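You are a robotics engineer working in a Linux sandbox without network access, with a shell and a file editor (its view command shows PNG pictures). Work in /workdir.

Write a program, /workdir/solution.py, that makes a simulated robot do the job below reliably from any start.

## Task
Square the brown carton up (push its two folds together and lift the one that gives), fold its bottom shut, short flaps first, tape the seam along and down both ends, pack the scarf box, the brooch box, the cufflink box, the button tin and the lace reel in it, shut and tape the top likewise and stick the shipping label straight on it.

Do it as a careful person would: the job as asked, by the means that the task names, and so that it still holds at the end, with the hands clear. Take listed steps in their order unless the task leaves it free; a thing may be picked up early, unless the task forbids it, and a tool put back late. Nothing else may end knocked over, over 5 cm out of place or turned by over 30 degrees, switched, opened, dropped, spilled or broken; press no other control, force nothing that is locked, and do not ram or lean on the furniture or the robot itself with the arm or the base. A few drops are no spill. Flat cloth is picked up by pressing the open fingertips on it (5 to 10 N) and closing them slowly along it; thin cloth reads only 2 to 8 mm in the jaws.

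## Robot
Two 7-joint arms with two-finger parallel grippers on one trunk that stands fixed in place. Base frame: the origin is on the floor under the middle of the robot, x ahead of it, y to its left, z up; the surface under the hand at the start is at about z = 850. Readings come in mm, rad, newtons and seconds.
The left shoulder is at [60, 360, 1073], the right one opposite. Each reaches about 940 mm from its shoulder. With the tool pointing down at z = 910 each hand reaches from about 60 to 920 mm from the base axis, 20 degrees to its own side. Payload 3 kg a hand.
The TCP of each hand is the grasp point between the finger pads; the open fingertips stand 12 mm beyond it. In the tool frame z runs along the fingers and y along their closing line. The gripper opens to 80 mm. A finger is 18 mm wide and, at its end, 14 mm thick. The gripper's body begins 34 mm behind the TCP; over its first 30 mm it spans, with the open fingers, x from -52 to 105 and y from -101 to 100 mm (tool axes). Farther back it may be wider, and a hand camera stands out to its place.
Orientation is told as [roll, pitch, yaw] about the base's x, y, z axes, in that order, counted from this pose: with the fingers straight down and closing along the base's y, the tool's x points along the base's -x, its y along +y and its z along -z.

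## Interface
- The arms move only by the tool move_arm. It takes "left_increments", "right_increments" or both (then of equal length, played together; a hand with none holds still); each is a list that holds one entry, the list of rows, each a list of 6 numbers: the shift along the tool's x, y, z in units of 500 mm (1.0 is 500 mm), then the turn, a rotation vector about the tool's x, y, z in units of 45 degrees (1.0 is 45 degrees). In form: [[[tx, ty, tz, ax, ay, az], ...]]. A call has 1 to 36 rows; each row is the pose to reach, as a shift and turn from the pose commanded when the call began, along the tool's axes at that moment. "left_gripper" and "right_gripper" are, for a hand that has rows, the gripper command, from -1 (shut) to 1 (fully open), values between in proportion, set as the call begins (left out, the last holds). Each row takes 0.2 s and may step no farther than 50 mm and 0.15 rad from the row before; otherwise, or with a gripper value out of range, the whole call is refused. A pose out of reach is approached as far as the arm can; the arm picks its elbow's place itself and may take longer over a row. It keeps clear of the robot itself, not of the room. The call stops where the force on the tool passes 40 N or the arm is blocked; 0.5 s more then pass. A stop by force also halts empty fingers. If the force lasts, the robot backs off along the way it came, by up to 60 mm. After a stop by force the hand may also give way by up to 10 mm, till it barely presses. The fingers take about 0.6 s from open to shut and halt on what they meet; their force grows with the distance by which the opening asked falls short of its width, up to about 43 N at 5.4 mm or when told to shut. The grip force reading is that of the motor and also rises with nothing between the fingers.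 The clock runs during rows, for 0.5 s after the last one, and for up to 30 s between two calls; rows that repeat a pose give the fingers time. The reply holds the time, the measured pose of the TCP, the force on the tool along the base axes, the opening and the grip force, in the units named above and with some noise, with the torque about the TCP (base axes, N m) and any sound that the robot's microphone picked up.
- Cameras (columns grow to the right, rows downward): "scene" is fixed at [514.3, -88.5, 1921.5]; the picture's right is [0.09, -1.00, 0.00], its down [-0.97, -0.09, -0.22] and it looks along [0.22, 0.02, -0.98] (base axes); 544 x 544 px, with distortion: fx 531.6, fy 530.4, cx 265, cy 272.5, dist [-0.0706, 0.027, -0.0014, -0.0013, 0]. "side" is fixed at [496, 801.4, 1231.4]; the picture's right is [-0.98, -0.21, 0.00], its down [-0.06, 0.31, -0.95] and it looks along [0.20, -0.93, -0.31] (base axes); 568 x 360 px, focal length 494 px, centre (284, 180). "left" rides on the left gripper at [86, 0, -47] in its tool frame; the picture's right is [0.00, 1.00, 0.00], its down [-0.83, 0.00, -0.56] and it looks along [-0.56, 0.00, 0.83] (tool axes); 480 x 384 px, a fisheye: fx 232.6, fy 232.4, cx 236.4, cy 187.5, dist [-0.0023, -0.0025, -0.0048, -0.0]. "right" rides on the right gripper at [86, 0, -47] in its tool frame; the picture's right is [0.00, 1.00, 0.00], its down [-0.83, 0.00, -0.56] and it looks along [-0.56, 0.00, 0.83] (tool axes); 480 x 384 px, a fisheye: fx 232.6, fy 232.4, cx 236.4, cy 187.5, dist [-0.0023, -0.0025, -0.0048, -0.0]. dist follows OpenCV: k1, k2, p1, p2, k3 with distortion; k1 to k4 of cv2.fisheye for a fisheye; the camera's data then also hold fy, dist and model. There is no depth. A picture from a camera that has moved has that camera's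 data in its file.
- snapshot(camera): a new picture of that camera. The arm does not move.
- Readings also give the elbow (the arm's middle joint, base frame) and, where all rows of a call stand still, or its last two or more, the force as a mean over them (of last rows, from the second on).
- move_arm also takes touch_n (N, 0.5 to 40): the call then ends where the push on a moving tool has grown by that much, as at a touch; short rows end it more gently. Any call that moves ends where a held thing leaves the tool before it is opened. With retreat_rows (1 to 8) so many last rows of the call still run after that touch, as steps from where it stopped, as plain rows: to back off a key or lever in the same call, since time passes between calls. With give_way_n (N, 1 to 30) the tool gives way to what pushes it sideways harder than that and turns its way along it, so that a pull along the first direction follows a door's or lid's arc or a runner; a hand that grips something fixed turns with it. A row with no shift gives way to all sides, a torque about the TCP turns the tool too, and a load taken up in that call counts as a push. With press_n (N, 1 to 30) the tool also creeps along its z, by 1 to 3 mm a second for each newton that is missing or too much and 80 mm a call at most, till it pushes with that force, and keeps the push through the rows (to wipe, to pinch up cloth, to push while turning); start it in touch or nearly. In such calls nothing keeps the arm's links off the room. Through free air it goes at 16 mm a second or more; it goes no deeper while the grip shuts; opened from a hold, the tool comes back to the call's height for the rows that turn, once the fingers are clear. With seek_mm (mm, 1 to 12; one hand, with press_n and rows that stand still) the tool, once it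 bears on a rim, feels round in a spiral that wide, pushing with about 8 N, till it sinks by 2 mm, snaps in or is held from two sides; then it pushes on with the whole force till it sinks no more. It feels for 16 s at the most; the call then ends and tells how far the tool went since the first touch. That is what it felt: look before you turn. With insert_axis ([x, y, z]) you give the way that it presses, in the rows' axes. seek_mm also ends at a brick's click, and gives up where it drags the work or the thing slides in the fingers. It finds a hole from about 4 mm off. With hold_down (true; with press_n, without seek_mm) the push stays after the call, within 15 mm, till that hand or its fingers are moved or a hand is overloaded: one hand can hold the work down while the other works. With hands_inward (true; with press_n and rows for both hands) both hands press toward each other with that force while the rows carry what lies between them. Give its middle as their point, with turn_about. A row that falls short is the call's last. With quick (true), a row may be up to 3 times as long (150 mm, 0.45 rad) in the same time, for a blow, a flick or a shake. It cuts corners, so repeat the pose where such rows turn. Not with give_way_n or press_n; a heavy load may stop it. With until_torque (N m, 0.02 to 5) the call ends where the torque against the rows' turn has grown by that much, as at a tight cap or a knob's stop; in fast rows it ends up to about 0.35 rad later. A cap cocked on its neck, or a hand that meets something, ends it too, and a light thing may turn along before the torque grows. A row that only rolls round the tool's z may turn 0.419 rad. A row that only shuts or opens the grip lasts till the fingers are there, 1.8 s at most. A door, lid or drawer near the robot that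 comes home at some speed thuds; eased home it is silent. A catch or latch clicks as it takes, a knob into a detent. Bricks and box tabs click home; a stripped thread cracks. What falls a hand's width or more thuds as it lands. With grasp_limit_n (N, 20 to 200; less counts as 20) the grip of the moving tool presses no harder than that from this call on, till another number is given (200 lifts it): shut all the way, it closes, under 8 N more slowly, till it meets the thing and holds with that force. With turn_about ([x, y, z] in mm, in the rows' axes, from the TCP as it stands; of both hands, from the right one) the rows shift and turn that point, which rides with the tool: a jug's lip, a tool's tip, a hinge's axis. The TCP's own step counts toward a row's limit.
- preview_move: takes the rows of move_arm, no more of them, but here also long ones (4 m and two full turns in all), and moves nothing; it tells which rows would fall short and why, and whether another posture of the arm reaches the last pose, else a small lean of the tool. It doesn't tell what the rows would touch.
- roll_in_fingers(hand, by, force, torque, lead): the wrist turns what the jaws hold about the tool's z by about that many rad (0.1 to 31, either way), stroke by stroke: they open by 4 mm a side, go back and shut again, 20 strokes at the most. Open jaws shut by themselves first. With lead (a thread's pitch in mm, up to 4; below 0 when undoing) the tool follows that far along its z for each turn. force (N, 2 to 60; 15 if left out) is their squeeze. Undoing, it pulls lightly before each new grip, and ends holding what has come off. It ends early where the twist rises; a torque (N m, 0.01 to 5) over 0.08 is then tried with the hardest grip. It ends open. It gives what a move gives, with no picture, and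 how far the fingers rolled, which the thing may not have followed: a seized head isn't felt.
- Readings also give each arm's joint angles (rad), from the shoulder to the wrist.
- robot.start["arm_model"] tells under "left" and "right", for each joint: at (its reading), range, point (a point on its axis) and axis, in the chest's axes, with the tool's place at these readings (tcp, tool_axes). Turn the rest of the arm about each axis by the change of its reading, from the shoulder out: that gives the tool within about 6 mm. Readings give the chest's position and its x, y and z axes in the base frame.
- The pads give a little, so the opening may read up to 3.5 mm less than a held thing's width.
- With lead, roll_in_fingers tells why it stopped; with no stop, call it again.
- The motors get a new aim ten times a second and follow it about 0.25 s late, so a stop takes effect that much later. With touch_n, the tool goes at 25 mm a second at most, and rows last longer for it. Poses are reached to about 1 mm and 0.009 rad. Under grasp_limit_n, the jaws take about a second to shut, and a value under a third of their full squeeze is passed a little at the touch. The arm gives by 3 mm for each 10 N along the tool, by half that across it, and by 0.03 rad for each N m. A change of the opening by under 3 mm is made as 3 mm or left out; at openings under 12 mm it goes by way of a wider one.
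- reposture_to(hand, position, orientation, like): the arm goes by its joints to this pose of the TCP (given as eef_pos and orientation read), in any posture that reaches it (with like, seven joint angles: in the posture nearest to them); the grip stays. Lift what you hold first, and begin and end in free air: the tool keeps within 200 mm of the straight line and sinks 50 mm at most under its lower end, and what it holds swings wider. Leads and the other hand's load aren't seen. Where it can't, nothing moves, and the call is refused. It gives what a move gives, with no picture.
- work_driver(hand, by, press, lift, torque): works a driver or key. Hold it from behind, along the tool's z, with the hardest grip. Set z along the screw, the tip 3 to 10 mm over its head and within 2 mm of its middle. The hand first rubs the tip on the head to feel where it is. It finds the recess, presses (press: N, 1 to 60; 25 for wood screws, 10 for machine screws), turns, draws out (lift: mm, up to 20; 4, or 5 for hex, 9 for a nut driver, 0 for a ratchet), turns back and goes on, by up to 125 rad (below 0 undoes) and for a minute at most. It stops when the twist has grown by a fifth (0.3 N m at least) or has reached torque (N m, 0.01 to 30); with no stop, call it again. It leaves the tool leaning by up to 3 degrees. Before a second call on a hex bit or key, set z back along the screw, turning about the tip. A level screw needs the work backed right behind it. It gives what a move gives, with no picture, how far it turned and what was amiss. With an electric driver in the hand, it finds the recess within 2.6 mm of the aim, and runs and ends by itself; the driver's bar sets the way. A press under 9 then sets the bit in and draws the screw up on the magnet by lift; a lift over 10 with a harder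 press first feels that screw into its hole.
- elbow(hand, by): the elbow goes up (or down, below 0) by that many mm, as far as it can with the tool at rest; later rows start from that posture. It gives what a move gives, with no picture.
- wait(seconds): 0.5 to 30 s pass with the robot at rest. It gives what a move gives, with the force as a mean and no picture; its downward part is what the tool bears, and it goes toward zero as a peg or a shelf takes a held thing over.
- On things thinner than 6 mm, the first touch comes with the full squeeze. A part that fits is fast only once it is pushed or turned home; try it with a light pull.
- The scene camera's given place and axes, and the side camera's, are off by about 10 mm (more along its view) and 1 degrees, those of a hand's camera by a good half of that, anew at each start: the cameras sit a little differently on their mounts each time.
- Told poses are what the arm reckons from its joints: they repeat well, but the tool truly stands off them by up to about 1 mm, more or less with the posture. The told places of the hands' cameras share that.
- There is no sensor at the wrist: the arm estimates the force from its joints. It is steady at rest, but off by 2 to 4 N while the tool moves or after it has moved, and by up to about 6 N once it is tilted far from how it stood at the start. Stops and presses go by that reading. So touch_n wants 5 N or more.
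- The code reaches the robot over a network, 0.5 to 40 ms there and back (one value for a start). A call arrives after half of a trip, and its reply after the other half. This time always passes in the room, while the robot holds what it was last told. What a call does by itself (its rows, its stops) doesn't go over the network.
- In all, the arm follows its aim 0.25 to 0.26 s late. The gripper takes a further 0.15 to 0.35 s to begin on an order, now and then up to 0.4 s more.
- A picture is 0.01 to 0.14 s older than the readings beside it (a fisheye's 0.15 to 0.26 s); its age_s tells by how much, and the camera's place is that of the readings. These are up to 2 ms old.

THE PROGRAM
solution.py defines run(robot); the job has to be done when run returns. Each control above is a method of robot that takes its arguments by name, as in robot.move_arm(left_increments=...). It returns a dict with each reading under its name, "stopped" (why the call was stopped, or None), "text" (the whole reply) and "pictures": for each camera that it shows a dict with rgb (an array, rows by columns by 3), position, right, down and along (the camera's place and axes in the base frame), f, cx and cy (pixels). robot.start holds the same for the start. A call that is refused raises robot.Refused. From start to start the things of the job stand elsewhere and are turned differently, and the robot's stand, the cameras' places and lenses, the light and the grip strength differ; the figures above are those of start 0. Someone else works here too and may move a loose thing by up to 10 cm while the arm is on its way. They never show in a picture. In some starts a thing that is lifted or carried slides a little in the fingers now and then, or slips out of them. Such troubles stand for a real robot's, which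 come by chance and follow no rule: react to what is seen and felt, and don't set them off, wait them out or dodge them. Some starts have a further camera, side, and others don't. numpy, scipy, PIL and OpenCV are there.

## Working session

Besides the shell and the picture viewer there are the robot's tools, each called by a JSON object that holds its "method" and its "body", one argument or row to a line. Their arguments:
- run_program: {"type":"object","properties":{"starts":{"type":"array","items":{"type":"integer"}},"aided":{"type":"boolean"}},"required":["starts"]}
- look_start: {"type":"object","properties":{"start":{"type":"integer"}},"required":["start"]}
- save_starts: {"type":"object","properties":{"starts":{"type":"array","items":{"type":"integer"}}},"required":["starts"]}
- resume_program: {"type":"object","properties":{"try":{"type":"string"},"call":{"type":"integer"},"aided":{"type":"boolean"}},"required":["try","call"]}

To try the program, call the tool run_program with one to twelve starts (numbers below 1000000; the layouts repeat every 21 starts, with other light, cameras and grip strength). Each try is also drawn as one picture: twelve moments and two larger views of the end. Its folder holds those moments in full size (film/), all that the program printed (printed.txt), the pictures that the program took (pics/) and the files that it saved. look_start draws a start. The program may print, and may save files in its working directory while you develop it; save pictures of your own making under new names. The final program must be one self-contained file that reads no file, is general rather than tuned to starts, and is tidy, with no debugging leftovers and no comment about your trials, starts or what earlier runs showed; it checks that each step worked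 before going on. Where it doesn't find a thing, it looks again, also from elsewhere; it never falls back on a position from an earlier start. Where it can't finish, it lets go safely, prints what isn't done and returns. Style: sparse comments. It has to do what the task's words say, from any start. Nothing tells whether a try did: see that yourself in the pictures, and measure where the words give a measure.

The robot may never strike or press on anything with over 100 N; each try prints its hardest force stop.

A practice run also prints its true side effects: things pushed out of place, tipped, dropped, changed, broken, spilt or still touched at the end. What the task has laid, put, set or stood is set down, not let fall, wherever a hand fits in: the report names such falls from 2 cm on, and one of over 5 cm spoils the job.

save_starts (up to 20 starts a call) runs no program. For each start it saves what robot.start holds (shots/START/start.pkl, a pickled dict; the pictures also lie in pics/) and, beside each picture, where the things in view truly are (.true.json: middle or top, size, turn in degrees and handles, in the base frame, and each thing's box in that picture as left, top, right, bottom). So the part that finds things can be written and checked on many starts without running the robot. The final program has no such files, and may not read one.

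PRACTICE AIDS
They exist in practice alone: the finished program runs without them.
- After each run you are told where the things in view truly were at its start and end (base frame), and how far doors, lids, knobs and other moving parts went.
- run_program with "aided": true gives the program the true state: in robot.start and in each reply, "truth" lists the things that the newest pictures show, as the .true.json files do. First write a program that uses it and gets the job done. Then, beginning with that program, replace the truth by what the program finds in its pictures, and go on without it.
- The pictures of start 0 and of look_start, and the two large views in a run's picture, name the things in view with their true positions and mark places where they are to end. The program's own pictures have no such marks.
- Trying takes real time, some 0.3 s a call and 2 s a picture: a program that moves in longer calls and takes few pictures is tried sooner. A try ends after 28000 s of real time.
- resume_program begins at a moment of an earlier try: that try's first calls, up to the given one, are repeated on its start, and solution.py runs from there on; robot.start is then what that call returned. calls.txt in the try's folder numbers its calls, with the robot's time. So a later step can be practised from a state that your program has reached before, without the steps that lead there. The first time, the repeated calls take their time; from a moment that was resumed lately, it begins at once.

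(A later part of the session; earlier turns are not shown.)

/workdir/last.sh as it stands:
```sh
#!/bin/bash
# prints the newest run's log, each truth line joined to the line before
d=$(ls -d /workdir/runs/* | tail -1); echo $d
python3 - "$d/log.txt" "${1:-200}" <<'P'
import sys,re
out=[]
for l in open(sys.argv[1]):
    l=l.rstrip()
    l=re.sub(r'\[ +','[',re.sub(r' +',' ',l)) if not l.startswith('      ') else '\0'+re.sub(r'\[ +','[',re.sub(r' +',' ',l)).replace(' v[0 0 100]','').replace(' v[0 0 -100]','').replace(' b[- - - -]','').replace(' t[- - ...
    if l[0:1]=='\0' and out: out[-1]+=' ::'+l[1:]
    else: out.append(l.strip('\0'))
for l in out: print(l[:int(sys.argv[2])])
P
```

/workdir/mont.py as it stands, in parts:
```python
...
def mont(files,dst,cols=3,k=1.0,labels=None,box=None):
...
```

```bash
cd /workdir && cat src/o_pack.py src/dbg.py src/b_kin.py src/c_cam.py
```

```text
# The hand only fits into the carton's middle, so the things are stacked there:
# size, place across the carton, height of what it rests on, lean of the hand, grip off the middle, gap at release.
THINGS = {
    "scarf box": ((110, 50, 28), -14, 3.5, 29.5, 12, 12),
    "brooch box": ((50, 45, 26), -43, 31.5, 31, -4, 4),
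    "cufflink box": ((55, 40, 30), 14, 31.5, 13, 12, 9),
    "button tin": ((52, 52, 30), -43, 57.5, 26, 0, 3),
    "lace reel": ((52, 52, 30), 14, 61.5, 5, 0, 3),
}


def heading(T):
    return math.degrees(math.atan2(T[1, 0], T[0, 0]))


def wound(T):
    """How far the left wrist is turned from the middle of its range."""
    return wrap(heading(T) - 120)


def swing(start, goal, count=4):
    """Poses from start to goal whose camera does not pass the end of the wrist's range."""
    yaw = wound(goal) - wound(start)
    unwound = pose(goal[:3, 3], rot(Z, -yaw) @ goal[:3, :3])
    way = [(blend(start, unwound, t), t) for t in np.linspace(0, 1, count + 1)[1:]]
    return [pose(T[:3, 3], rot(Z, yaw * t) @ T[:3, :3]) for T, t in way]


def holding(name):
    """The hand in the frame of a thing, which lies at the middle of its top, x along its length."""
    size, _, _, lean, off, _ = THINGS[name]
    return leaning(vec(off, 0, -16 - 3 * (size[0] == size[1])), -X, lean, -1)


def reach_for(A, name, T):
    """Of the ways to grip a thing, one that the arm reaches well."""
    size = THINGS[name][0]
    turns = range(0, 360, 90 if size[0] == size[1] else 180)
    for roll in (0, 6, 12, 20, 28):
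        options = []
        for turn in turns:
            grip = T @ pose(R=rot(Z, turn)) @ holding(name)
            along = T[:3, :3] @ rot(Z, turn) @ X
            grip = turned(grip, grip[:3, 3], along, -roll * np.sign(along[1]))
            q, miss = A.chain["left"].solve(shifted(grip, 40 * Z), (0, 0.6, 0, 1.6, 0, 1.2, math.radians(wound(grip) - 50)), 0.25, held=[0])
            if miss < 1:
                options.append((abs(wound(grip) - 100) - 1500 * min(q[3], 0.85), len(options), grip))
        if options:
            return min(options)[2]
    raise Failed(f"the {name} is out of reach")


def pack(A, B, name, T):
    size, y, base, _, _, drop = THINGS[name]
    home = vec(630, 220, B[2, 3] + 225)
    grip = reach_for(A, name, T)
    back, out = pose(home, A.cmd["left"][:3, :3]), pose(home, grip[:3, :3])
    A.go("left", [back, *swing(back, out), shifted(grip, 45 * Z)], grip=size[1] + 22)
    A.go("left", grip, step=15, hold=1); chk(A, name, ["left"])
    A.grip("left", 0, grasp_limit_n=20); tell(A, "grip", ["left"]); say(A)
    place = B @ pose(vec(0, y, base + size[2] + drop), rot(Z, -90)) @ holding(name)
    above = shifted(place, (home[2] - place[2, 3]) * Z)
    A.go("left", [shifted(grip, 60 * Z), out, *swing(out, pose(home, place[:3, :3])), above])
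    A.go("left", shifted(place, 25 * Z), step=20); chk(A, "in")
    A.go("left", place, step=6, hold=1); chk(A, "down"); say(A)
    A.grip("left", size[1] + 14)
    A.go("left", [shifted(place, 30 * Z), above], step=20); chk(A, "out", ["left"])


import pickle, time
np.set_printoptions(precision=1, suppress=True, linewidth=200)
_n = [0]
_log = open("log.txt", "w", buffering=1)
_print = print


def print(*a):
    _print(*a, file=_log)


def cam_pose(target, dist, az, el, roll=0):
    d = vec(math.cos(math.radians(el))*math.cos(math.radians(az)), math.cos(math.radians(el))*math.sin(math.radians(az)), -math.sin(math.radians(el)))
    c = target - d*dist
    h = vec(math.cos(math.radians(az)), math.sin(math.radians(az)), 0)
    side = rot(d, roll) @ np.cross(Z, h)
    z = rot(side, 34.1) @ d
    R = aim(z, rot(side, 90) @ z)
    return pose(c - R @ vec(86, 0, -47), R)


def keep(A, camera, name=None):
    r = A.robot.snapshot(camera=camera)
    pic = r["pictures"][camera]
    _n[0] += 1
    name = f"p{_n[0]:02d}_{name or camera}"
    A.truth = r.get("truth")
    pickle.dump({"pic": pic, "truth": r.get("truth"), "state": {k: v for k, v in A.last.items() if k != "pictures"}}, open(name + ".pkl", "wb"))
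    cv2.imwrite(name + ".png", pic["rgb"][:, :, ::-1])
    return pic


def truth(A):
    return {t["name"].replace("brown carton", "c").replace("bottom", "b").replace("top", "t").replace(" flap", ""): t for t in (A.last.get("truth") or [])}


def tell(A, tag="", hands=HANDS):
    s = f"[{tag}] t={A.last['clock']:.1f}" + (f" STOP={A.last['stopped'][11:70]}" if A.last['stopped'] else "")
    for h in hands:
        d = A.at(h)[:3, 3] - A.cmd[h][:3, 3]
        s += f" | {h[0]} {A.at(h)[:3, 3].round().astype(int)} e{np.linalg.norm(d):.1f}/{gap(A.at(h), A.cmd[h])[1]:.2f} F{A.force(h)} w{A.width(h):.1f}"
    for line in A.last["text"].split("\n"):
        if not line.startswith(("stops so far", "clock", "left_", "right_", "chest", "right joints", "left joints", "stopped")): s += " // " + line
    print(s)


def say(A):
    print(A.joints("left"), A.joints("right"))


def gun_truth(A):
    for t in A.last.get("truth") or []:
        if "tape" in t["name"]: print("    ", t["name"], *[t.get(k) for k in ("centre", "yaw", "tilt", "foot_top_z", "handles")])


def true_front(A):
    """Front wall frame (u, v, w) and shear angle."""
    T = truth(A)
    W = [v["now"] if "back" not in k else 180 - v["now"] for k, v in T.items() if k.endswith("wall") and "now" in v]
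    a = W[0] if W else 90.0
    e = vec(math.cos(math.radians(a)), 0, math.sin(math.radians(a))); n = vec(e[2], 0, -e[0]); h = vec(0, 0, 1.75)
    M, P = [], []
    def add(k, f, m):
        if k in T and f in T[k]: M.append(m); P.append(T[k][f])
    add("c", "centre", vec(0, 0, 0)); add("c inside", "top", vec(0, -44, 76.75))
    add("c right wall", "pivot", 110*X + h); add("c back wall", "pivot", 110*X + h + 150*e); add("c left wall", "pivot", -110*X + h + 150*e)
    for s, k in ((1, "t"), (-1, "b")):
        add("c front " + k, "pivot", s*50.7*Y); add("c back " + k, "pivot", s*50.7*Y + 2*h + 150*e)
        add("c right " + k, "pivot", s*46.6*Y + 110*X + h + 75*e + 1.75*n); add("c left " + k, "pivot", s*46.6*Y - 110*X + h + 75*e - 1.75*n)
    if len(M) < 3: return None, a
    M, P = np.array(M), np.array(P, float)
    R = Rotation.align_vectors(P - P.mean(0), M - M.mean(0))[0].as_matrix()
    return pose(P.mean(0) - R @ M.mean(0), R), a


def true_box(A):
    F, a = true_front(A)
    if F is None: return None
    return pose(apply(F, vec(75*math.cos(math.radians(a)), 0, 1.75 + 75*math.sin(math.radians(a)))), F[:3, :3] @ np.column_stack([X, -Z, Y]))


def tt(A, tag=""):
    T = truth(A); B = true_box(A)
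    s = f"      {tag} wall={true_front(A)[1]:.0f}"
    for e in "bt":
        s += f" {e}[" + " ".join(f"{n[0].upper()}{T[f'c {n} {e}']['now']:.0f}" if f"c {n} {e}" in T else "-" for n in ("left", "right", "front", "back")) + "]"
    if B is not None: s += f" at {B[:3,3]} yaw {math.degrees(math.atan2(B[1,0],B[0,0])):.1f} v{(B[:3,2]*100).round().astype(int)}"
    print(s)


def see(A, cam="scene"):
    keep(A, cam); A.last = A.robot.wait(seconds=0.5); tt(A, "see")


def box(A):
    T = true_box(A)
    yaw = wrap(math.degrees(math.atan2(T[1, 0], T[0, 0])), 180)
    return pose(vec(*T[:2, 3], 850), rot(Z, yaw))


def flat(A):
    F0 = true_front(A)[0]
    return pose(vec(*F0[:2, 3], 850), rot(Z, math.degrees(math.atan2(F0[1, 0], F0[0, 0]))))


def run(robot):
    if "arm_model" not in robot.start:
        robot.start["arm_model"] = MODEL
    A = Arms(robot)
    try:
        main(A)
    except (Failed, robot.Refused) as e:
        import traceback
        print("FAILED", [f"{f.name}:{f.lineno}" for f in traceback.extract_tb(e.__traceback__)][1:-1], str(e)[:400])
        tell(A, "fail"); print(A.joints("left"), A.joints("right"))
        see(A)


def chk(A, tag, hands=HANDS):
    tell(A, tag, hands); tt(A)
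    if A.last["stopped"]: raise Failed("stop")


def rl(A, B, top, tag):
    p = roller_at(A, B) - vec(0, 0, top)
    b = true_box(A)
    b = np.zeros((4, 4)) if b is None else inv(B) @ b
    print(tag, "roller", p, "F", A.force("right") @ B[:3, :3], "L", A.force("left") @ B[:3, :3], "box", b[:3, 3], [l for l in A.last["text"].split("\n") if "heard" in l or "leant" in l])
    if A.last["stopped"]: raise Failed("stop")


class Chain:
    """Kinematics of one arm in the base frame."""

    def __init__(self, start, hand):
        model = start["arm_model"][hand]
        chest = pose(start["chest position"], np.array(start["chest axes"]).T)
        self.zero = np.array(model["at"])
        self.low, self.high = np.array(model["range"]).T
        self.low[3] = max(self.low[3], 0.47)
        self.points = apply(chest, model["point"])
        self.axes = np.array([chest[:3, :3] @ unit(a) for a in model["axis"]])
        axes = Rotation.from_matrix(np.array(model["tool_axes"]).T).as_matrix()
        self.tool = chest @ pose(model["tcp"], axes)

    def forward(self, q):
        T, points, axes = np.eye(4), [], []
        for p, a, angle in zip(self.points, self.axes, q - self.zero):
            points.append(apply(T, p))
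            axes.append(T[:3, :3] @ a)
            R = cv2.Rodrigues(a * angle)[0]
            T = T @ pose(p - R @ p, R)
        return T @ self.tool, np.array(points), np.array(axes)

    def solve(self, goal, q, margin=0.05, rounds=60, held=()):
        """Joint angles near q for a pose, and how far (mm) they miss it."""
        q = np.array(q, float)
        low, high = self.low + margin, self.high - margin
        for _ in range(rounds):
            T, points, axes = self.forward(q)
            error = np.r_[goal[:3, 3] - T[:3, 3], 300 * cv2.Rodrigues(goal[:3, :3] @ T[:3, :3].T)[0].ravel()]
            miss = np.linalg.norm(error)
            if miss < 0.3:
                break
            J = np.vstack([np.cross(axes, T[:3, 3] - points).T, 300 * axes.T])
            J[:, list(held)] = 0
            for _ in range(2):
                dq = J.T @ np.linalg.solve(J @ J.T + 100 * np.eye(6), error)
                J[:, ((q <= low) & (dq < 0)) | ((q >= high) & (dq > 0))] = 0
            q = np.clip(q + dq * min(1, 0.3 / (np.abs(dq).max() + 1e-9)), low, high)
        return q, miss

    def elbow_out(self, goal):
        tries = [self.solve(goal, (0, 0.3, 0.3, 1.8, 0, 1.2, roll), held=[0]) for roll in (-0.8, -2.8, 1.2)]
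        return min(tries, key=lambda t: round(t[1] / 5))[0]


def camera_axes(pic):
    return Rotation.from_matrix(np.column_stack([pic["right"], pic["down"], pic["along"]])).as_matrix()


def project(pic, pts):
    """Pixels of base-frame points."""
    c = (np.asarray(pts, float) - pic["position"]) @ camera_axes(pic)
    x, y, z = c[..., 0], c[..., 1], c[..., 2]
    k = pic.get("dist", np.zeros(5))
    if pic.get("model") == "fisheye":
        r = np.hypot(x, y) + 1e-9
        t = np.minimum(np.arctan2(r, z), 1.45)
        s = t * (1 + k[0] * t**2 + k[1] * t**4 + k[2] * t**6 + k[3] * t**8) / r
        u, v = x * s, y * s
    else:
        z = np.maximum(z, 1)
        x, y = np.clip(x / z, -1.2, 1.2), np.clip(y / z, -1.2, 1.2)
        r = x * x + y * y
        s = 1 + k[0] * r + k[1] * r**2 + k[4] * r**3
        u = x * s + 2 * k[2] * x * y + k[3] * (r + 2 * x * x)
        v = y * s + k[2] * (r + 2 * y * y) + 2 * k[3] * x * y
    return np.stack([pic["cx"] + pic["f"] * u, pic["cy"] + pic.get("fy", pic["f"]) * v], -1)


def rays(pic, px):
    """Unit base-frame directions through pixels."""
    px = np.asarray(px, float)
    K = np.array([[pic["f"], 0, pic["cx"]], [0, pic.get("fy", pic["f"]), pic["cy"]], [0, 0, 1]])
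    k = np.asarray(pic.get("dist", np.zeros(5)), float)
    undo = cv2.fisheye.undistortPoints if pic.get("model") == "fisheye" else cv2.undistortPoints
    n = undo(px.reshape(-1, 1, 2), K, k).reshape(-1, 2)
    d = np.column_stack([n, np.ones(len(n))]) @ camera_axes(pic).T
    return (d / np.linalg.norm(d, axis=1, keepdims=True)).reshape(*px.shape[:-1], 3)


def on_level(pic, px, z):
    d = rays(pic, px)
    return pic["position"] + d * ((z - pic["position"][2]) / d[..., 2:])


def sample(pic, pts, image=None):
    px = project(pic, pts).astype(np.float32)
    return cv2.remap(pic["rgb"] if image is None else image, px[..., 0], px[..., 1], cv2.INTER_LINEAR)


def plan_view(pic, T, xs, ys, image=None):
    """The picture laid onto the plane z = 0 of the frame T; rows follow ys, columns xs."""
    gx, gy = np.meshgrid(xs, ys)
    return sample(pic, apply(T, np.stack([gx, gy, 0 * gx], -1)), image)
```

```bash
cd /workdir && ./last.sh 200 | cut -c1-190; cp runs/058_start2/film.png v/a.png; ls runs/058_start2
```

```text
/workdir/runs/058_start2
[75] t=525.9 | l [733 52 1009] e1.9/0.01 F[1. -1.6 -1.4] w3.4 | r [628 -34 987] e4.4/0.01 F[0.6 2.1 7.3] w0.0 :: wall=88 b[- R90 F90 -] t[L0 R64 F-32 B-23] at [703. -41.8 903.3] yaw 160.8 v[
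[81] t=526.9 | r [630 -35 982] e3.5/0.01 F[1.4 2. 6.3] w0.0 :: wall=88 b[- R90 F90 -] t[L0 R71 F-32 B-23] at [702.8 -42. 903.2] yaw 160.7 v[-1 -1 100]
[87] t=527.8 | r [631 -35 979] e4.3/0.01 F[2. 2.5 6.9] w0.0 :: wall=88 b[- R90 F90 -] t[L0 R76 F-32 B-23] at [702.6 -42.4 903.2] yaw 160.5 v[0 -1 100]
[93] t=528.7 | r [633 -36 973] e3.5/0.01 F[1.9 3. 5.9] w0.0 :: wall=88 b[- R90 F90 B90] t[- R83 F-34 B-23] at [702.6 -42.5 903.3] yaw 160.6 v[0 -1 100]
[99] t=529.6 | r [632 -36 969] e3.4/0.01 F[4.1 1.4 5.7] w0.0 :: wall=88 b[- R90 F90 B90] t[- R89 F-36 B-23] at [702.2 -42.5 903.1] yaw 160.4 v[0 -1 100]
[105] t=530.5 | r [632 -36 964] e3.1/0.01 F[3.5 1. 6.2] w0.0 :: wall=88 b[- R90 F90 B90] t[- R96 F-39 B-23] at [702.3 -42.7 903.1] yaw 160.5 v[0 -1 100]
[126] t=532.0 | l [733 52 1009] e2.2/0.00 F[-1.7 -1.8 -2.6] w3.4 | r [629 -36 951] e3.7/0.01 F[2.7 0.3 5.6] w0.0 :: wall=88 b[- R90 F90 B90] t[- R116 F-47 B-23] at [701.9 -42.5 903.1] yaw 16
[off] t=534.7 | l [733 52 1009] e1.3/0.00 F[1.3 -0.8 -1.7] w3.4 | r [619 -32 1018] e0.8/0.01 F[-0.5 -0.4 -0.7] w0.0 :: wall=88 b[- R90 - B90] t[L0 R60 F-44 B-23] at [702.1 -41.4 903.3] yaw 1
[corner] t=544.8 | l [631 68 1016] e1.6/0.01 F[1.6 -2.3 3.9] w3.4 | r [681 -151 1064] e0.8/0.01 F[-0.3 -0.5 -0.2] w0.0 :: wall=88 b[- R90 - B90] t[L0 R59 F-44 B-3] at [698.9 -43.1 902.6] yaw
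[1.1 0.3 -0.8 2.2 -0.9 -0.2 1. ] [-0.3 0.3 0.7 1.9 -0.6 0.9 -0.5]
[75] t=552.8 | l [630 69 1016] e2.0/0.00 F[-0.8 0.4 3.7] w3.4 | r [756 -61 986] e1.7/0.00 F[-0.7 -2.2 3.2] w0.0 :: wall=88 b[L90 - - -] t[L71 R59 F-44 B-2] at [698.5 -41.4 902.5] yaw 160.0 v
[81] t=553.7 | r [754 -60 979] e1.3/0.01 F[-1.6 -2.1 4.2] w0.0 :: wall=88 b[L90 - - -] t[L77 R59 F-44 B-2] at [698.6 -41.3 902.5] yaw 160.0 v[0 1 100]
[87] t=554.6 | r [753 -59 972] e1.4/0.01 F[-2.4 -1.3 4.3] w0.0 :: wall=88 b[L90 - F90 -] t[L83 R59 F-44 B-2] at [698.6 -41.2 902.5] yaw 160.0
[93] t=555.5 | r [753 -59 965] e1.5/0.01 F[-0.5 -2.1 3.6] w0.0 :: wall=88 b[L90 - F90 -] t[L90 R59 F-44 B-2] at [698.7 -41.2 902.5] yaw 160.0
[99] t=556.4 | r [753 -59 960] e1.1/0.01 F[0.5 -2.3 4.6] w0.0 :: wall=88 b[L90 - F90 -] t[L94 R59 F-44 B-2] at [699. -41.2 902.5] yaw 160.1
[105] t=557.3 | r [754 -58 956] e1.2/0.01 F[-2.6 -1.3 5.1] w0.0 :: wall=88 b[L90 - F90 -] t[L99 R59 F-44 B-2] at [699. -41.1 902.5] yaw 160.2
[128] t=558.8 | l [630 68 1016] e1.8/0.00 F[0.3 -0.5 3.3] w3.4 | r [759 -60 943] e2.2/0.02 F[0.6 0.2 6.6] w0.0 :: wall=88 b[L90 - F90 B90] t[L119 R70 - B-2] at [699. -41.3 902.6] yaw 160.1
[off] t=561.9 | l [630 68 1016] e1.7/0.00 F[1.1 -0.6 5.2] w3.4 | r [768 -66 1030] e0.7/0.00 F[-0.5 0.3 -0.5] w0.0 :: wall=88 b[L90 - - -] t[L61 R60 F-44 B-2] at [699.4 -41.4 902.5] yaw 160.0
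middle 0.08033183266888955
[near] t=566.0 | l [630 68 1016] e1.8/0.00 F[1.2 -0.7 4.4] w3.4 | r [677 -96 994] e0.8/0.00 F[-2. -0.3 1. ] w79.4 :: wall=88 b[- - F90 -] t[L61 R74 F-44 B-2] at [699.4 -41.5 902.5] yaw 160.2
[both] t=567.5 | l [630 68 1016] e1.7/0.01 F[0.7 -0.1 5.3] w3.4 | r [681 -97 976] e0.9/0.01 F[-1.3 -0.9 2.4] w79.4 :: wall=88 b[- - F90 -] t[L81 R81 F-44 B-2] at [700.1 -41.3 902.5] yaw 160.
[pressed] t=568.7 | l [630 68 1016] e1.9/0.01 F[1.6 -0.9 6.3] w3.4 | r [680 -97 963] e1.1/0.01 F[-0.6 0.9 3.7] w79.4 :: wall=88 b[L90 - F90 -] t[L91 R91 F-44 B-2] at [699.9 -41.6 902.5] yaw 
[42] t=571.2 | l [616 27 1002] e2.6/0.01 F[-0.2 -1.1 3.5] w3.4 | r [680 -97 963] e0.9/0.01 F[-1.1 1.4 2.4] w79.4 :: wall=88 b[L90 - F90 -] t[L91 R91 F-44 B40] at [700. -41.3 902.4] yaw 160.2
[out] t=574.3 | l [616 27 1001] e1.7/0.01 F[-2.1 0. 2.6] w3.4 | r [677 -220 1035] e1.0/0.01 F[-1.6 3.9 -1.2] w79.4 :: wall=88 b[- R90 - B90] t[L84 R88 F-44 B41] at [700. -40.3 902.5] yaw 160
[-50] t=576.2 | l [616 27 1001] e1.8/0.01 F[-0.9 -0.9 2.2] w3.4 | r [689 -187 995] e0.6/0.00 F[-3.4 2.4 -1.8] w79.4 :: wall=88 b[- R90 - B90] t[L84 R88 F-44 B41] at [700. -40.5 902.3] yaw 16
[93] t=582.3 | l [617 28 1001] e0.5/0.01 F[1.9 0.7 0.7] w3.4 | r [726 -82 973] e2.9/0.01 F[-4.8 5.2 5.8] w79.8 :: wall=89 b[L90 - F90 -] t[L89 R89 F85 B42] at [701.4 -36.6 902.5] yaw 161.4
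[astride] t=587.0 | l [634 28 1022] e1.3/0.00 F[1.1 0.5 -0.7] w46.2 | r [726 -83 973] e1.9/0.01 F[-6.3 2.3 4.5] w79.6 :: wall=89 b[L90 - F90 -] t[L90 R89 F86 B15] at [701.3 -37.5 902.5] yaw 
[94] t=590.6 | l [620 -12 973] e3.3/0.01 F[3.7 0.4 7. ] w46.2 | r [726 -83 972] e1.6/0.00 F[-5. 3. 3.1] w79.4 :: wall=89 b[- R90 F90 -] t[L90 R90 F87 B86] at [701. -37.8 902.5] yaw 161.6
[held] t=592.7 | l [620 -12 974] e4.4/0.01 F[3.6 0.8 8.4] w46.4 | r [692 -177 1080] e1.0/0.01 F[-2.2 3.3 -2.7] w79.4 :: wall=89 b[- R90 F90 B90] t[- R89 F85 B85] at [701. -37.8 902.5] yaw 16
[gripped] t=613.2 | r [718 -370 878] e0.8/0.01 F[-1.4 -0.2 3.1] w22.0 :: wall=89 b[- R90 - B90] t[- R90 F86 B86] at [701. -37.7 902.3] yaw 161.8
 red tape gun [769.0, -355.0, 879.0] -3.0 0 [850.0, 908.0] [[674.0, -367.0, 879.0]]
free roller [143.6 -0. -54.7] F [-4.3 4.2 -7.8] L [-0.4 2.5 10.6] box [0. -0. 52.3] []
wall roller [124.8 -0. -54.4] F [1.3 5.4 -8.1] L [-0.9 2.1 10.5] box [-0.2 -0.1 52.3] []
wall roller [123.3 -0.4 -53.8] F [0.9 5.2 -8.2] L [-2.3 2.1 11. ] box [-0.5 0. 52.3] []
up roller [122.7 -0.8 -30.5] F [0. 4.7 -7.3] L [-1.3 1.9 10.4] box [-0.5 0. 52.3] []
up roller [118. -0.1 -1.8] F [-2.6 4.1 -6.2] L [-1. 2.2 10. ] box [-0.6 0.1 52.2] []
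edge roller [109. -0.2 7.8] F [-2.8 5.5 -6.9] L [-1. 2.2 9.8] box [-0.6 0.1 52.2] []
mid roller [25.4 0.1 8.5] F [-4.1 5.4 -8.4] L [-0.6 2.1 9.6] box [-0.6 0.1 52.3] []
aside roller [23.4 -1.9 11. ] F [-7.1 2.3 2.9] L [5.4 2.1 6.2] box [-10. 8.3 52.5] []
end roller [-105.3 0.6 7.8] F [-4.8 4. -2.3] L [2.1 1.2 7.2] box [-10.6 8.1 52.4] []
edge roller [-125. 1.4 -3.1] F [-4.3 4.7 -0.7] L [1.4 1.3 7.5] box [-10.6 8.1 52.4] []
wall roller [-117.8 1.7 -3.1] F [-6.2 5.8 -0.4] L [1.9 1.4 7.3] box [-10.6 8.1 52.4] []
down roller [-106.4 1.1 -23.9] F [-6. 4.9 2.4] L [1.9 1.4 7.2] box [-10.6 8.1 52.4] []
down roller [-106.1 2.1 -46. ] F [-5. 4.4 2.9] L [2. 1.2 7.1] box [-10.6 8.1 52.4] []
off roller [-171. -79.7 -20.7] F [-4. 5.7 -7.9] L [0.2 2.1 8.9] box [-10.6 8.1 52.4] []
[down] t=676.7 | r [719 -370 879] e1.2/0.01 F[-0.9 -0.6 1.9] w22.0 :: wall=89 b[- - - B90] t[L86 R88 F33 B51] at [692.3 -30.5 902.3] yaw 155.8
 red tape gun [773.0, -356.0, 879.0] -3.0 0 [850.0, 908.0] [[679.0, -368.0, 879.0]]
[back] t=688.4 | r [738 -439 997] e1.7/0.01 F[-0.6 1. -0.6] w44.8 :: wall=89 b[- - - B90] t[L86 R88 F33 B51] at [692.3 -30.5 902.3] yaw 155.8
 red tape gun [792.0, -426.0, 879.0] -3.0 0 [850.0, 908.0] [[698.0, -438.0, 879.0]]
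FAILED ['main:829', 'go:140', 'move:134'] right hand out of reach, approached as far as the arm can: row 4 (row 4: the arm is stretched; short by 17.0 mm and 0.0 rad)
[fail] t=692.3 | l [612 175 1114] e1.7/0.00 F[1.5 -0.3 0.1] w79.6 | r [832 -368 1055] e0.0/0.00 F[-0.8 0.3 0.1] w44.8 // right hand out of reach, approached as far as the arm can: row 4 (row
[-0.3 0.1 0.4 1.8 0.6 1.3 -1.9] [-0. 1. -0. 0.5 0. 1.7 0. ] :: see wall=89 b[- R90 - -] t[- R88 F33 B51] at [692.3 -30.5 902.3] yaw 155.9
calls.txt
film
film.png
log.txt
p01_press.pkl
p01_press.png
p02_scene.pkl
p02_scene.png
p03_left.pkl
p03_left.png
p04_scene.pkl
p04_scene.png
pics
printed.txt
solution.py
```

View /workdir/runs/058_start2/film.png

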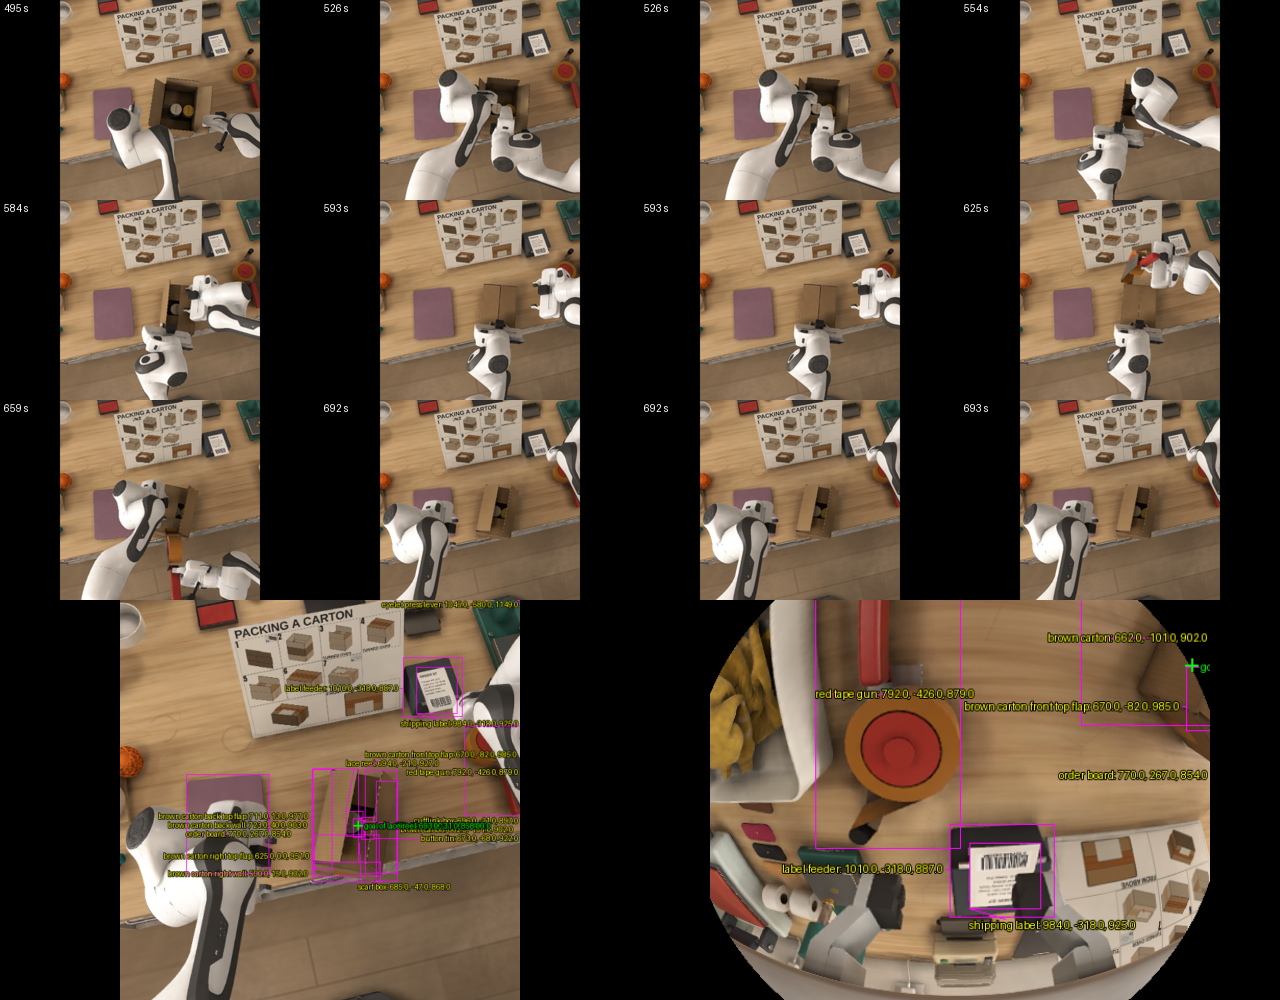

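```bash
cd /workdir && grep -h "roller" runs/046_start2/log.txt | cut -c1-170; echo; grep -h "roller" runs/048_start2/log.txt runs/057_start2/log.txt | cut -c1-170; grep -n "def tape_seam" -A32 runs/046_start2/solution.py | cut -c1-170; grep -n "ROLLER =\|HANDLE =" runs/046_start2/solution.py; tail -12 runs/046_start2/solution.py
```

```text
free roller [142.4  -0.6 -53.8] F [-3.9  4.8 -7.1] L [ 0.2 -0.4 17.5] box [  0.   -0.  126.3] []
wall roller [124.5  -1.3 -54.1] F [ 2.4  5.1 -7.2] L [-0.6 -0.3 17.8] box [ -0.    0.2 126.6] []
wall roller [122.9  -1.3 -53.8] F [ 2.3  5.6 -7.8] L [-0.3 -0.1 17.7] box [ -0.    0.2 126.6] []
up roller [122.   -1.9 -29.9] F [-0.   4.7 -8.1] L [-0.8  0.5 18. ] box [ -0.    0.2 126.7] ['heard: rip']
up roller [120.9  -1.8  -2. ] F [ 0.3  4.7 -8.6] L [-0.1  0.7 18.6] box [  0.1  -0.  126.7] ['heard: rip']
edge roller [111.8   0.1   9.8] F [-1.4  6.1 -3.8] L [ 1.3  0.7 17.9] box [  0.   -0.  126.3] ['heard: rip']
mid roller [24.9 -1.8 11.4] F [-2.   5.2 -0.8] L [ 1.8  0.5 17.9] box [  0.   -0.1 126.3] ['heard: rip, rip']
aside roller [25.1  0.1 11.9] F [-3.8  5.7  1.2] L [ 1.5 -1.9 18.2] box [ -2.4   1.  126.3] []
end roller [-104.1    0.1   11.7] F [-3.2  5.3 -1.8] L [ 0.9 -1.9 17. ] box [ -2.4   1.  126.3] ['heard: rip, rip, rip, rip']
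edge roller [-128.5    0.8   -7.7] F [-4.8  5.2 -6.2] L [ 1.  -2.  16.9] box [ -2.4   1.  126.3] []
wall roller [-124.3    1.2   -8.5] F [-10.2   5.2  -7.7] L [ 1.1 -2.1 16.7] box [  0.6   0.5 126.3] ['heard: rip']
down roller [-120.7    1.1  -30.3] F [-8.4  5.3 -5.8] L [ 1.1 -2.  16.9] box [  3.5   0.5 126.3] ['heard: rip']
down roller [-120.6    0.9  -54.6] F [-8.6  4.8 -6.5] L [ 1.2 -1.8 16.8] box [  3.5   0.4 126.3] ['heard: rip']
off roller [-227.2   -1.1  -17.7] F [-3.   5.1 -8.9] L [ 1.2 -1.1 17. ] box [  3.5   0.4 126.3] ['heard: snap']

free roller [145.2  -1.3 -54.5] F [-5.9  4.9 -6.4] L [-1.3  1.9  8.2] box [-0.   0.  52.4] []
wall roller [126.3  -2.1 -55.4] F [ 0.1  5.5 -6.8] L [-1.6  1.6  8. ] box [-0.   0.  52.4] ['heard: rip']
wall roller [125.3  -2.2 -55.2] F [ 0.4  5.3 -7.3] L [-1.8  1.8  8.4] box [-0.   0.  52.4] []
up roller [124.5  -2.  -31.7] F [ 0.3  4.  -7.5] L [-1.4  1.7  7.8] box [-0.   0.  52.4] ['heard: snap, rip']
up roller [123.7  -2.8  -3.2] F [-0.7  5.  -7.8] L [-2.1  1.7  8.2] box [-0.   0.  52.4] ['heard: rip']
edge roller [114.8   0.    8.5] F [-1.5  5.7 -4. ] L [-1.6  1.2  5.1] box [-0.1  0.1 52.4] ['heard: rip']
mid roller [27.8  0.5 11.4] F [-2.3  3.4 -0.5] L [-1.2  1.4  4.7] box [-0.1  0.1 52.2] ['heard: rip, rip']
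520:def tape_seam(A, B, top):
521-    ahead, side = B[:3, 0], B[:3, 1]
522-
523-    def aside(z):
524-        return leaning(apply(B, vec(-10, 62, top + z)), side, 55, corner=vec(9, 0, 12))
525-
526-    A.go("left", shifted(A.cmd["left"], -3.5 * Z), step=4)
527-    A.go("right", rolling(B, END + 30, top - 54, 85), step=15); rl(A, B, top, "free")
528-    A.go("right", rolling(B, END + 5, top - 54, 85), step=4, hold=1); rl(A, B, top, "wall")
529-    wall = roller_at(A, B)[0] - 8.5
530-    A.go("right", rolling(B, wall, top - 54, 85), step=4); rl(A, B, top, "wall")
531-    A.go("right", rolling(B, wall, top - 30, 85), step=4); rl(A, B, top, "up")
532-    A.go("right", rolling(B, wall, top - 3, 82), step=4); rl(A, B, top, "up")
533-    A.go("right", [rolling(B, wall - 1, top + 5, 78), rolling(B, wall - 7, top + 8.5, 74)], step=3); rl(A, B, top, "edge")
534-    A.go("right", rolling(B, 25, top + 8.5, 65), step=7); rl(A, B, top, "mid")
535-    here = A.cmd["left"]
536-    A.go("left", [shifted(here, 20 * Z - 20 * ahead), shifted(blend(here, aside(20), 0.4), 40 * side - 35 * ahead + 18 * Z),
537-                  shifted(aside(25), 20 * side), aside(20)], step=15, grip=80)
538-    A.go("left", aside(-7), step=5); rl(A, B, top, "aside")
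539-    A.go("right", [rolling(B, -40, top + 8, 55), rolling(B, 8 - END, top + 7, 40)], step=7); rl(A, B, top, "end")
540-    A.go("right", [rolling(B, -END - 8, top + 8, 33), rolling(B, -END - 14, top, 26), rolling(B, -END - 13, top - 8, 20)], step=4); rl(A, B, top, "edge")
541-    A.go("right", rolling(B, -END - 6, top - 8, 20), step=3, hold=1); rl(A, B, top, "wall")
542-    wall = roller_at(A, B)[0] + 8
543-    A.go("right", [rolling(B, wall, top - 8, 20), rolling(B, wall, top - 30, 20)], step=4); rl(A, B, top, "down")
544-    A.go("right", rolling(B, wall, top - 54, 20), step=4, hold=1); rl(A, B, top, "down")
545-    A.go("right", [rolling(B, wall - 20, top - 56, 20), rolling(B, wall - 110, top - 20, 35)], step=10); rl(A, B, top, "off")
546-    A.go("right", [rolling(B, -END - 90, top + 30, 45), shifted(rolling(B, -END - 60, top + 60, 60), -200 * side)], step=25)
547-    A.go("left", aside(60), step=15)
548-
549-
550-import pickle, time
551-np.set_printoptions(precision=1, suppress=True, linewidth=200)
552-_n = [0]
491:HANDLE = pose(vec(-48, -16, -1), DOWN)
492:ROLLER = vec(139.5, -47, 0)


MODEL = {'left': {'at': [-0.8128, -0.41452, -0.01292, 2.41292, -0.00576, 1.14354, -0.82188], 'range': [[-2.86234, 2.86234], [-1.72788, 1.72788], [-2.86234, 2.86234], [0.10472, 3.03687], [-2.86234, 2.86234], [-0.57596, 3.12414], [-3.64774, 2.07694]], 'point': [[60.0, 360.0, 0.0], [60.0, 360.0, 0.0], [-27.5, 267.6, 289.2], [23.6, 323.1, 322.5], [284.4, 604.5, 238.3], [284.4, 604.5, 238.3], [344.2, 669.0, 131.2]], 'axis': [[0.0, 0.0, -1.0], [-0.7262, 0.6875, 0.0], [0.2769, 0.2925, -0.9153], [-0.7343, 0.6788, -0.0052], [-0.6193, -0.6667, 0.4148], [-0.7327, 0.6806, 0.0001], [0.0004, 0.0003, 1.0]], 'slides': [False, False, False, False, False, False, False], 'tcp': [344.2, 669.0, 31.2],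 'tool_axes': [[-1.0, -0.0003, 0.0004], [-0.0003, 1.0, -0.0003], [-0.0004, -0.0003, -1.0]]}, 'right': {'at': [0.18064, -0.23736, 0.122, 2.19266, 0.03054, 1.1849, 0.28746], 'range': [[-2.86234, 2.86234], [-1.72788, 1.72788], [-2.86234, 2.86234], [0.10472, 3.03687], [-2.86234, 2.86234], [-0.57596, 3.12414], [-3.64774, 2.07694]], 'point': [[60.0, -360.0, 0.0], [60.0, -360.0, 0.0], [-13.1, -373.3, 307.1], [63.4, -349.2, 326.4], [433.6, -237.0, 258.2], [433.6, -237.0, 258.2], [517.9, -212.1, 151.2]], 'axis': [[0.0, 0.0, 1.0], [-0.1796, 0.9837, 0.0], [-0.2313, -0.0422, 0.972], [-0.2946, 0.9552, -0.0286], [0.8883, 0.2627, -0.3766], [-0.2838, 0.9589, -0.0004], [-0.0001, -0.0004, -1.0]], 'slides': [False, False, False, False, False, False, False], 'tcp': [517.9, -212.1, 51.2], 'tool_axes': [[-1.0, -0.0003, 0.0001], [-0.0003, 1.0, -0.0004], [-0.0001, -0.0004, -1.0]]}}


def main(A):
    B, top = pose(vec(702, -38.9, 850), rot(Z, -16.7)), RIM_DOWN + CARD
    tape_seam(A, B, top)
    P = lambda x, y, z, yaw: pose(vec(x, y, z), rot(Z, yaw) @ DOWN)
    A.go("left", cam_pose(apply(B, vec(-90, 0, top)), 200, -30, 40)); keep(A, "left")
    A.go("left", [P(600, 120, 1200, -60), P(720, 40, 1150, -130), pose(vec(850, -5, 1075), aim(vec(.55, -.25, -.8), vec(1, -0.1, 0)))]); keep(A, "left"); say(A)
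    A.go("left", [P(720, 40, 1150, -130), P(660, 120, 1200, -60)]); see(A)
```

```bash
cd /workdir && ls runs/058_start2/film runs/057_start2/film | head -40; cat mont.py; sed -n '285,325p' runs/058_start2/calls.txt | cut -c1-150
```

```text
runs/057_start2/film:
00_495s.png
01_525s.png
02_525s.png
03_554s.png
04_585s.png
05_585s.png
06_596s.png
07_596s.png
08_628s.png
09_644s.png
10_644s.png
11_645s.png

runs/058_start2/film:
00_495s.png
01_526s.png
02_526s.png
03_554s.png
04_584s.png
05_593s.png
06_593s.png
07_625s.png
08_659s.png
09_692s.png
10_692s.png
11_693s.png
import cv2,numpy as np,sys
def mont(files,dst,cols=3,k=1.0,labels=None,box=None):
    ims=[]
    for i,f in enumerate(files):
        im=cv2.imread(f) if isinstance(f,str) else f.copy()
        if box: im=im[box[1]:box[3],box[0]:box[2]]
        im=cv2.resize(im,None,fx=k,fy=k,interpolation=cv2.INTER_CUBIC if k>1 else cv2.INTER_AREA)
        cv2.putText(im,str(labels[i]) if labels else (f.split('/')[-1] if isinstance(f,str) else str(i)),(4,16),0,0.55,(0,255,255),2)
        ims.append(im)
    H=max(i.shape[0] for i in ims);W=max(i.shape[1] for i in ims)
    rows=(len(ims)+cols-1)//cols
    out=np.zeros((rows*H,cols*W,3),np.uint8)
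    for n,i in enumerate(ims): out[n//cols*H:n//cols*H+i.shape[0],n%cols*W:n%cols*W+i.shape[1]]=i
    cv2.imwrite(dst,out)
if __name__=='__main__':
    mont(sys.argv[4:],sys.argv[1],int(sys.argv[2]),float(sys.argv[3]))
285 600.9 s move_arm
286 602.4 s move_arm
287 604.1 s move_arm
288 607.2 s move_arm
289 609.6 s move_arm
290 611.3 s move_arm
291 613.2 s move_arm
292 614.5 s move_arm
293 622.1 s move_arm
294 622.8 s move_arm
295 624.8 s move_arm
296 626.9 s move_arm
297 627.6 s move_arm
298 629.4 s move_arm
299 631.5 s move_arm
300 634.6 s move_arm
301 638.5 s move_arm
302 643.5 s move_arm
303 645.2 s move_arm
304 651.7 s move_arm
305 657.4 s move_arm
306 658.7 s move_arm
307 661.0 s move_arm
308 662.9 s move_arm
309 666.6 s move_arm
310 668.7 s move_arm
311 670.2 s move_arm
312 675.2 s move_arm
313 676.7 s move_arm
314 678.2 s move_arm
315 679.5 s move_arm
316 681.4 s move_arm
317 684.5 s move_arm
318 686.9 s move_arm
319 688.4 s move_arm
320 688.5 s snapshot
321 690.7 s move_arm
322 692.3 s move_arm
323 692.3 s snapshot
324 693.4 s wait
```

```bash
cd /workdir && python -c "
from mont import mont
mont(['runs/058_start2/film/07_625s.png','runs/057_start2/film/08_628s.png','runs/058_start2/film/08_659s.png'],'v/a.png',3,1.6,box=(220,100,544,544))"; diff <(grep -A22 "def take_gun" runs/057_start2/solution.py) <(grep -A22 "def take_gun" runs/058_start2/solution.py); diff <(grep -A14 "def tape_seam" runs/057_start2/solution.py) <(grep -A14 "def tape_seam" runs/058_start2/solution.py); head -5 runs/057_start2/log.txt | cut -c1-200
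```

```text
      see wall=89 b[- R90 F90 B90] t[- R89 F84 B85] at [700.3 -36.8 902.5] yaw 161.5 v[  0   0 100]
[gripped] t=616.3 | r [ 719 -370  878] e0.4/0.00 F[-1.5 -0.8 -0.7] w22.0
       wall=89 b[- R90 - B90] t[- R89 F84 B85] at [700.3 -36.7 902.4] yaw 161.4 v[  0  -1 100]
     red tape gun [769.0, -356.0, 879.0] -3.0 0 [850.0, 908.0] [[674.0, -368.0, 879.0]]
free roller [145.2  -1.3 -54.5] F [-5.9  4.9 -6.4] L [-1.3  1.9  8.2] box [-0.   0.  52.4] []
```

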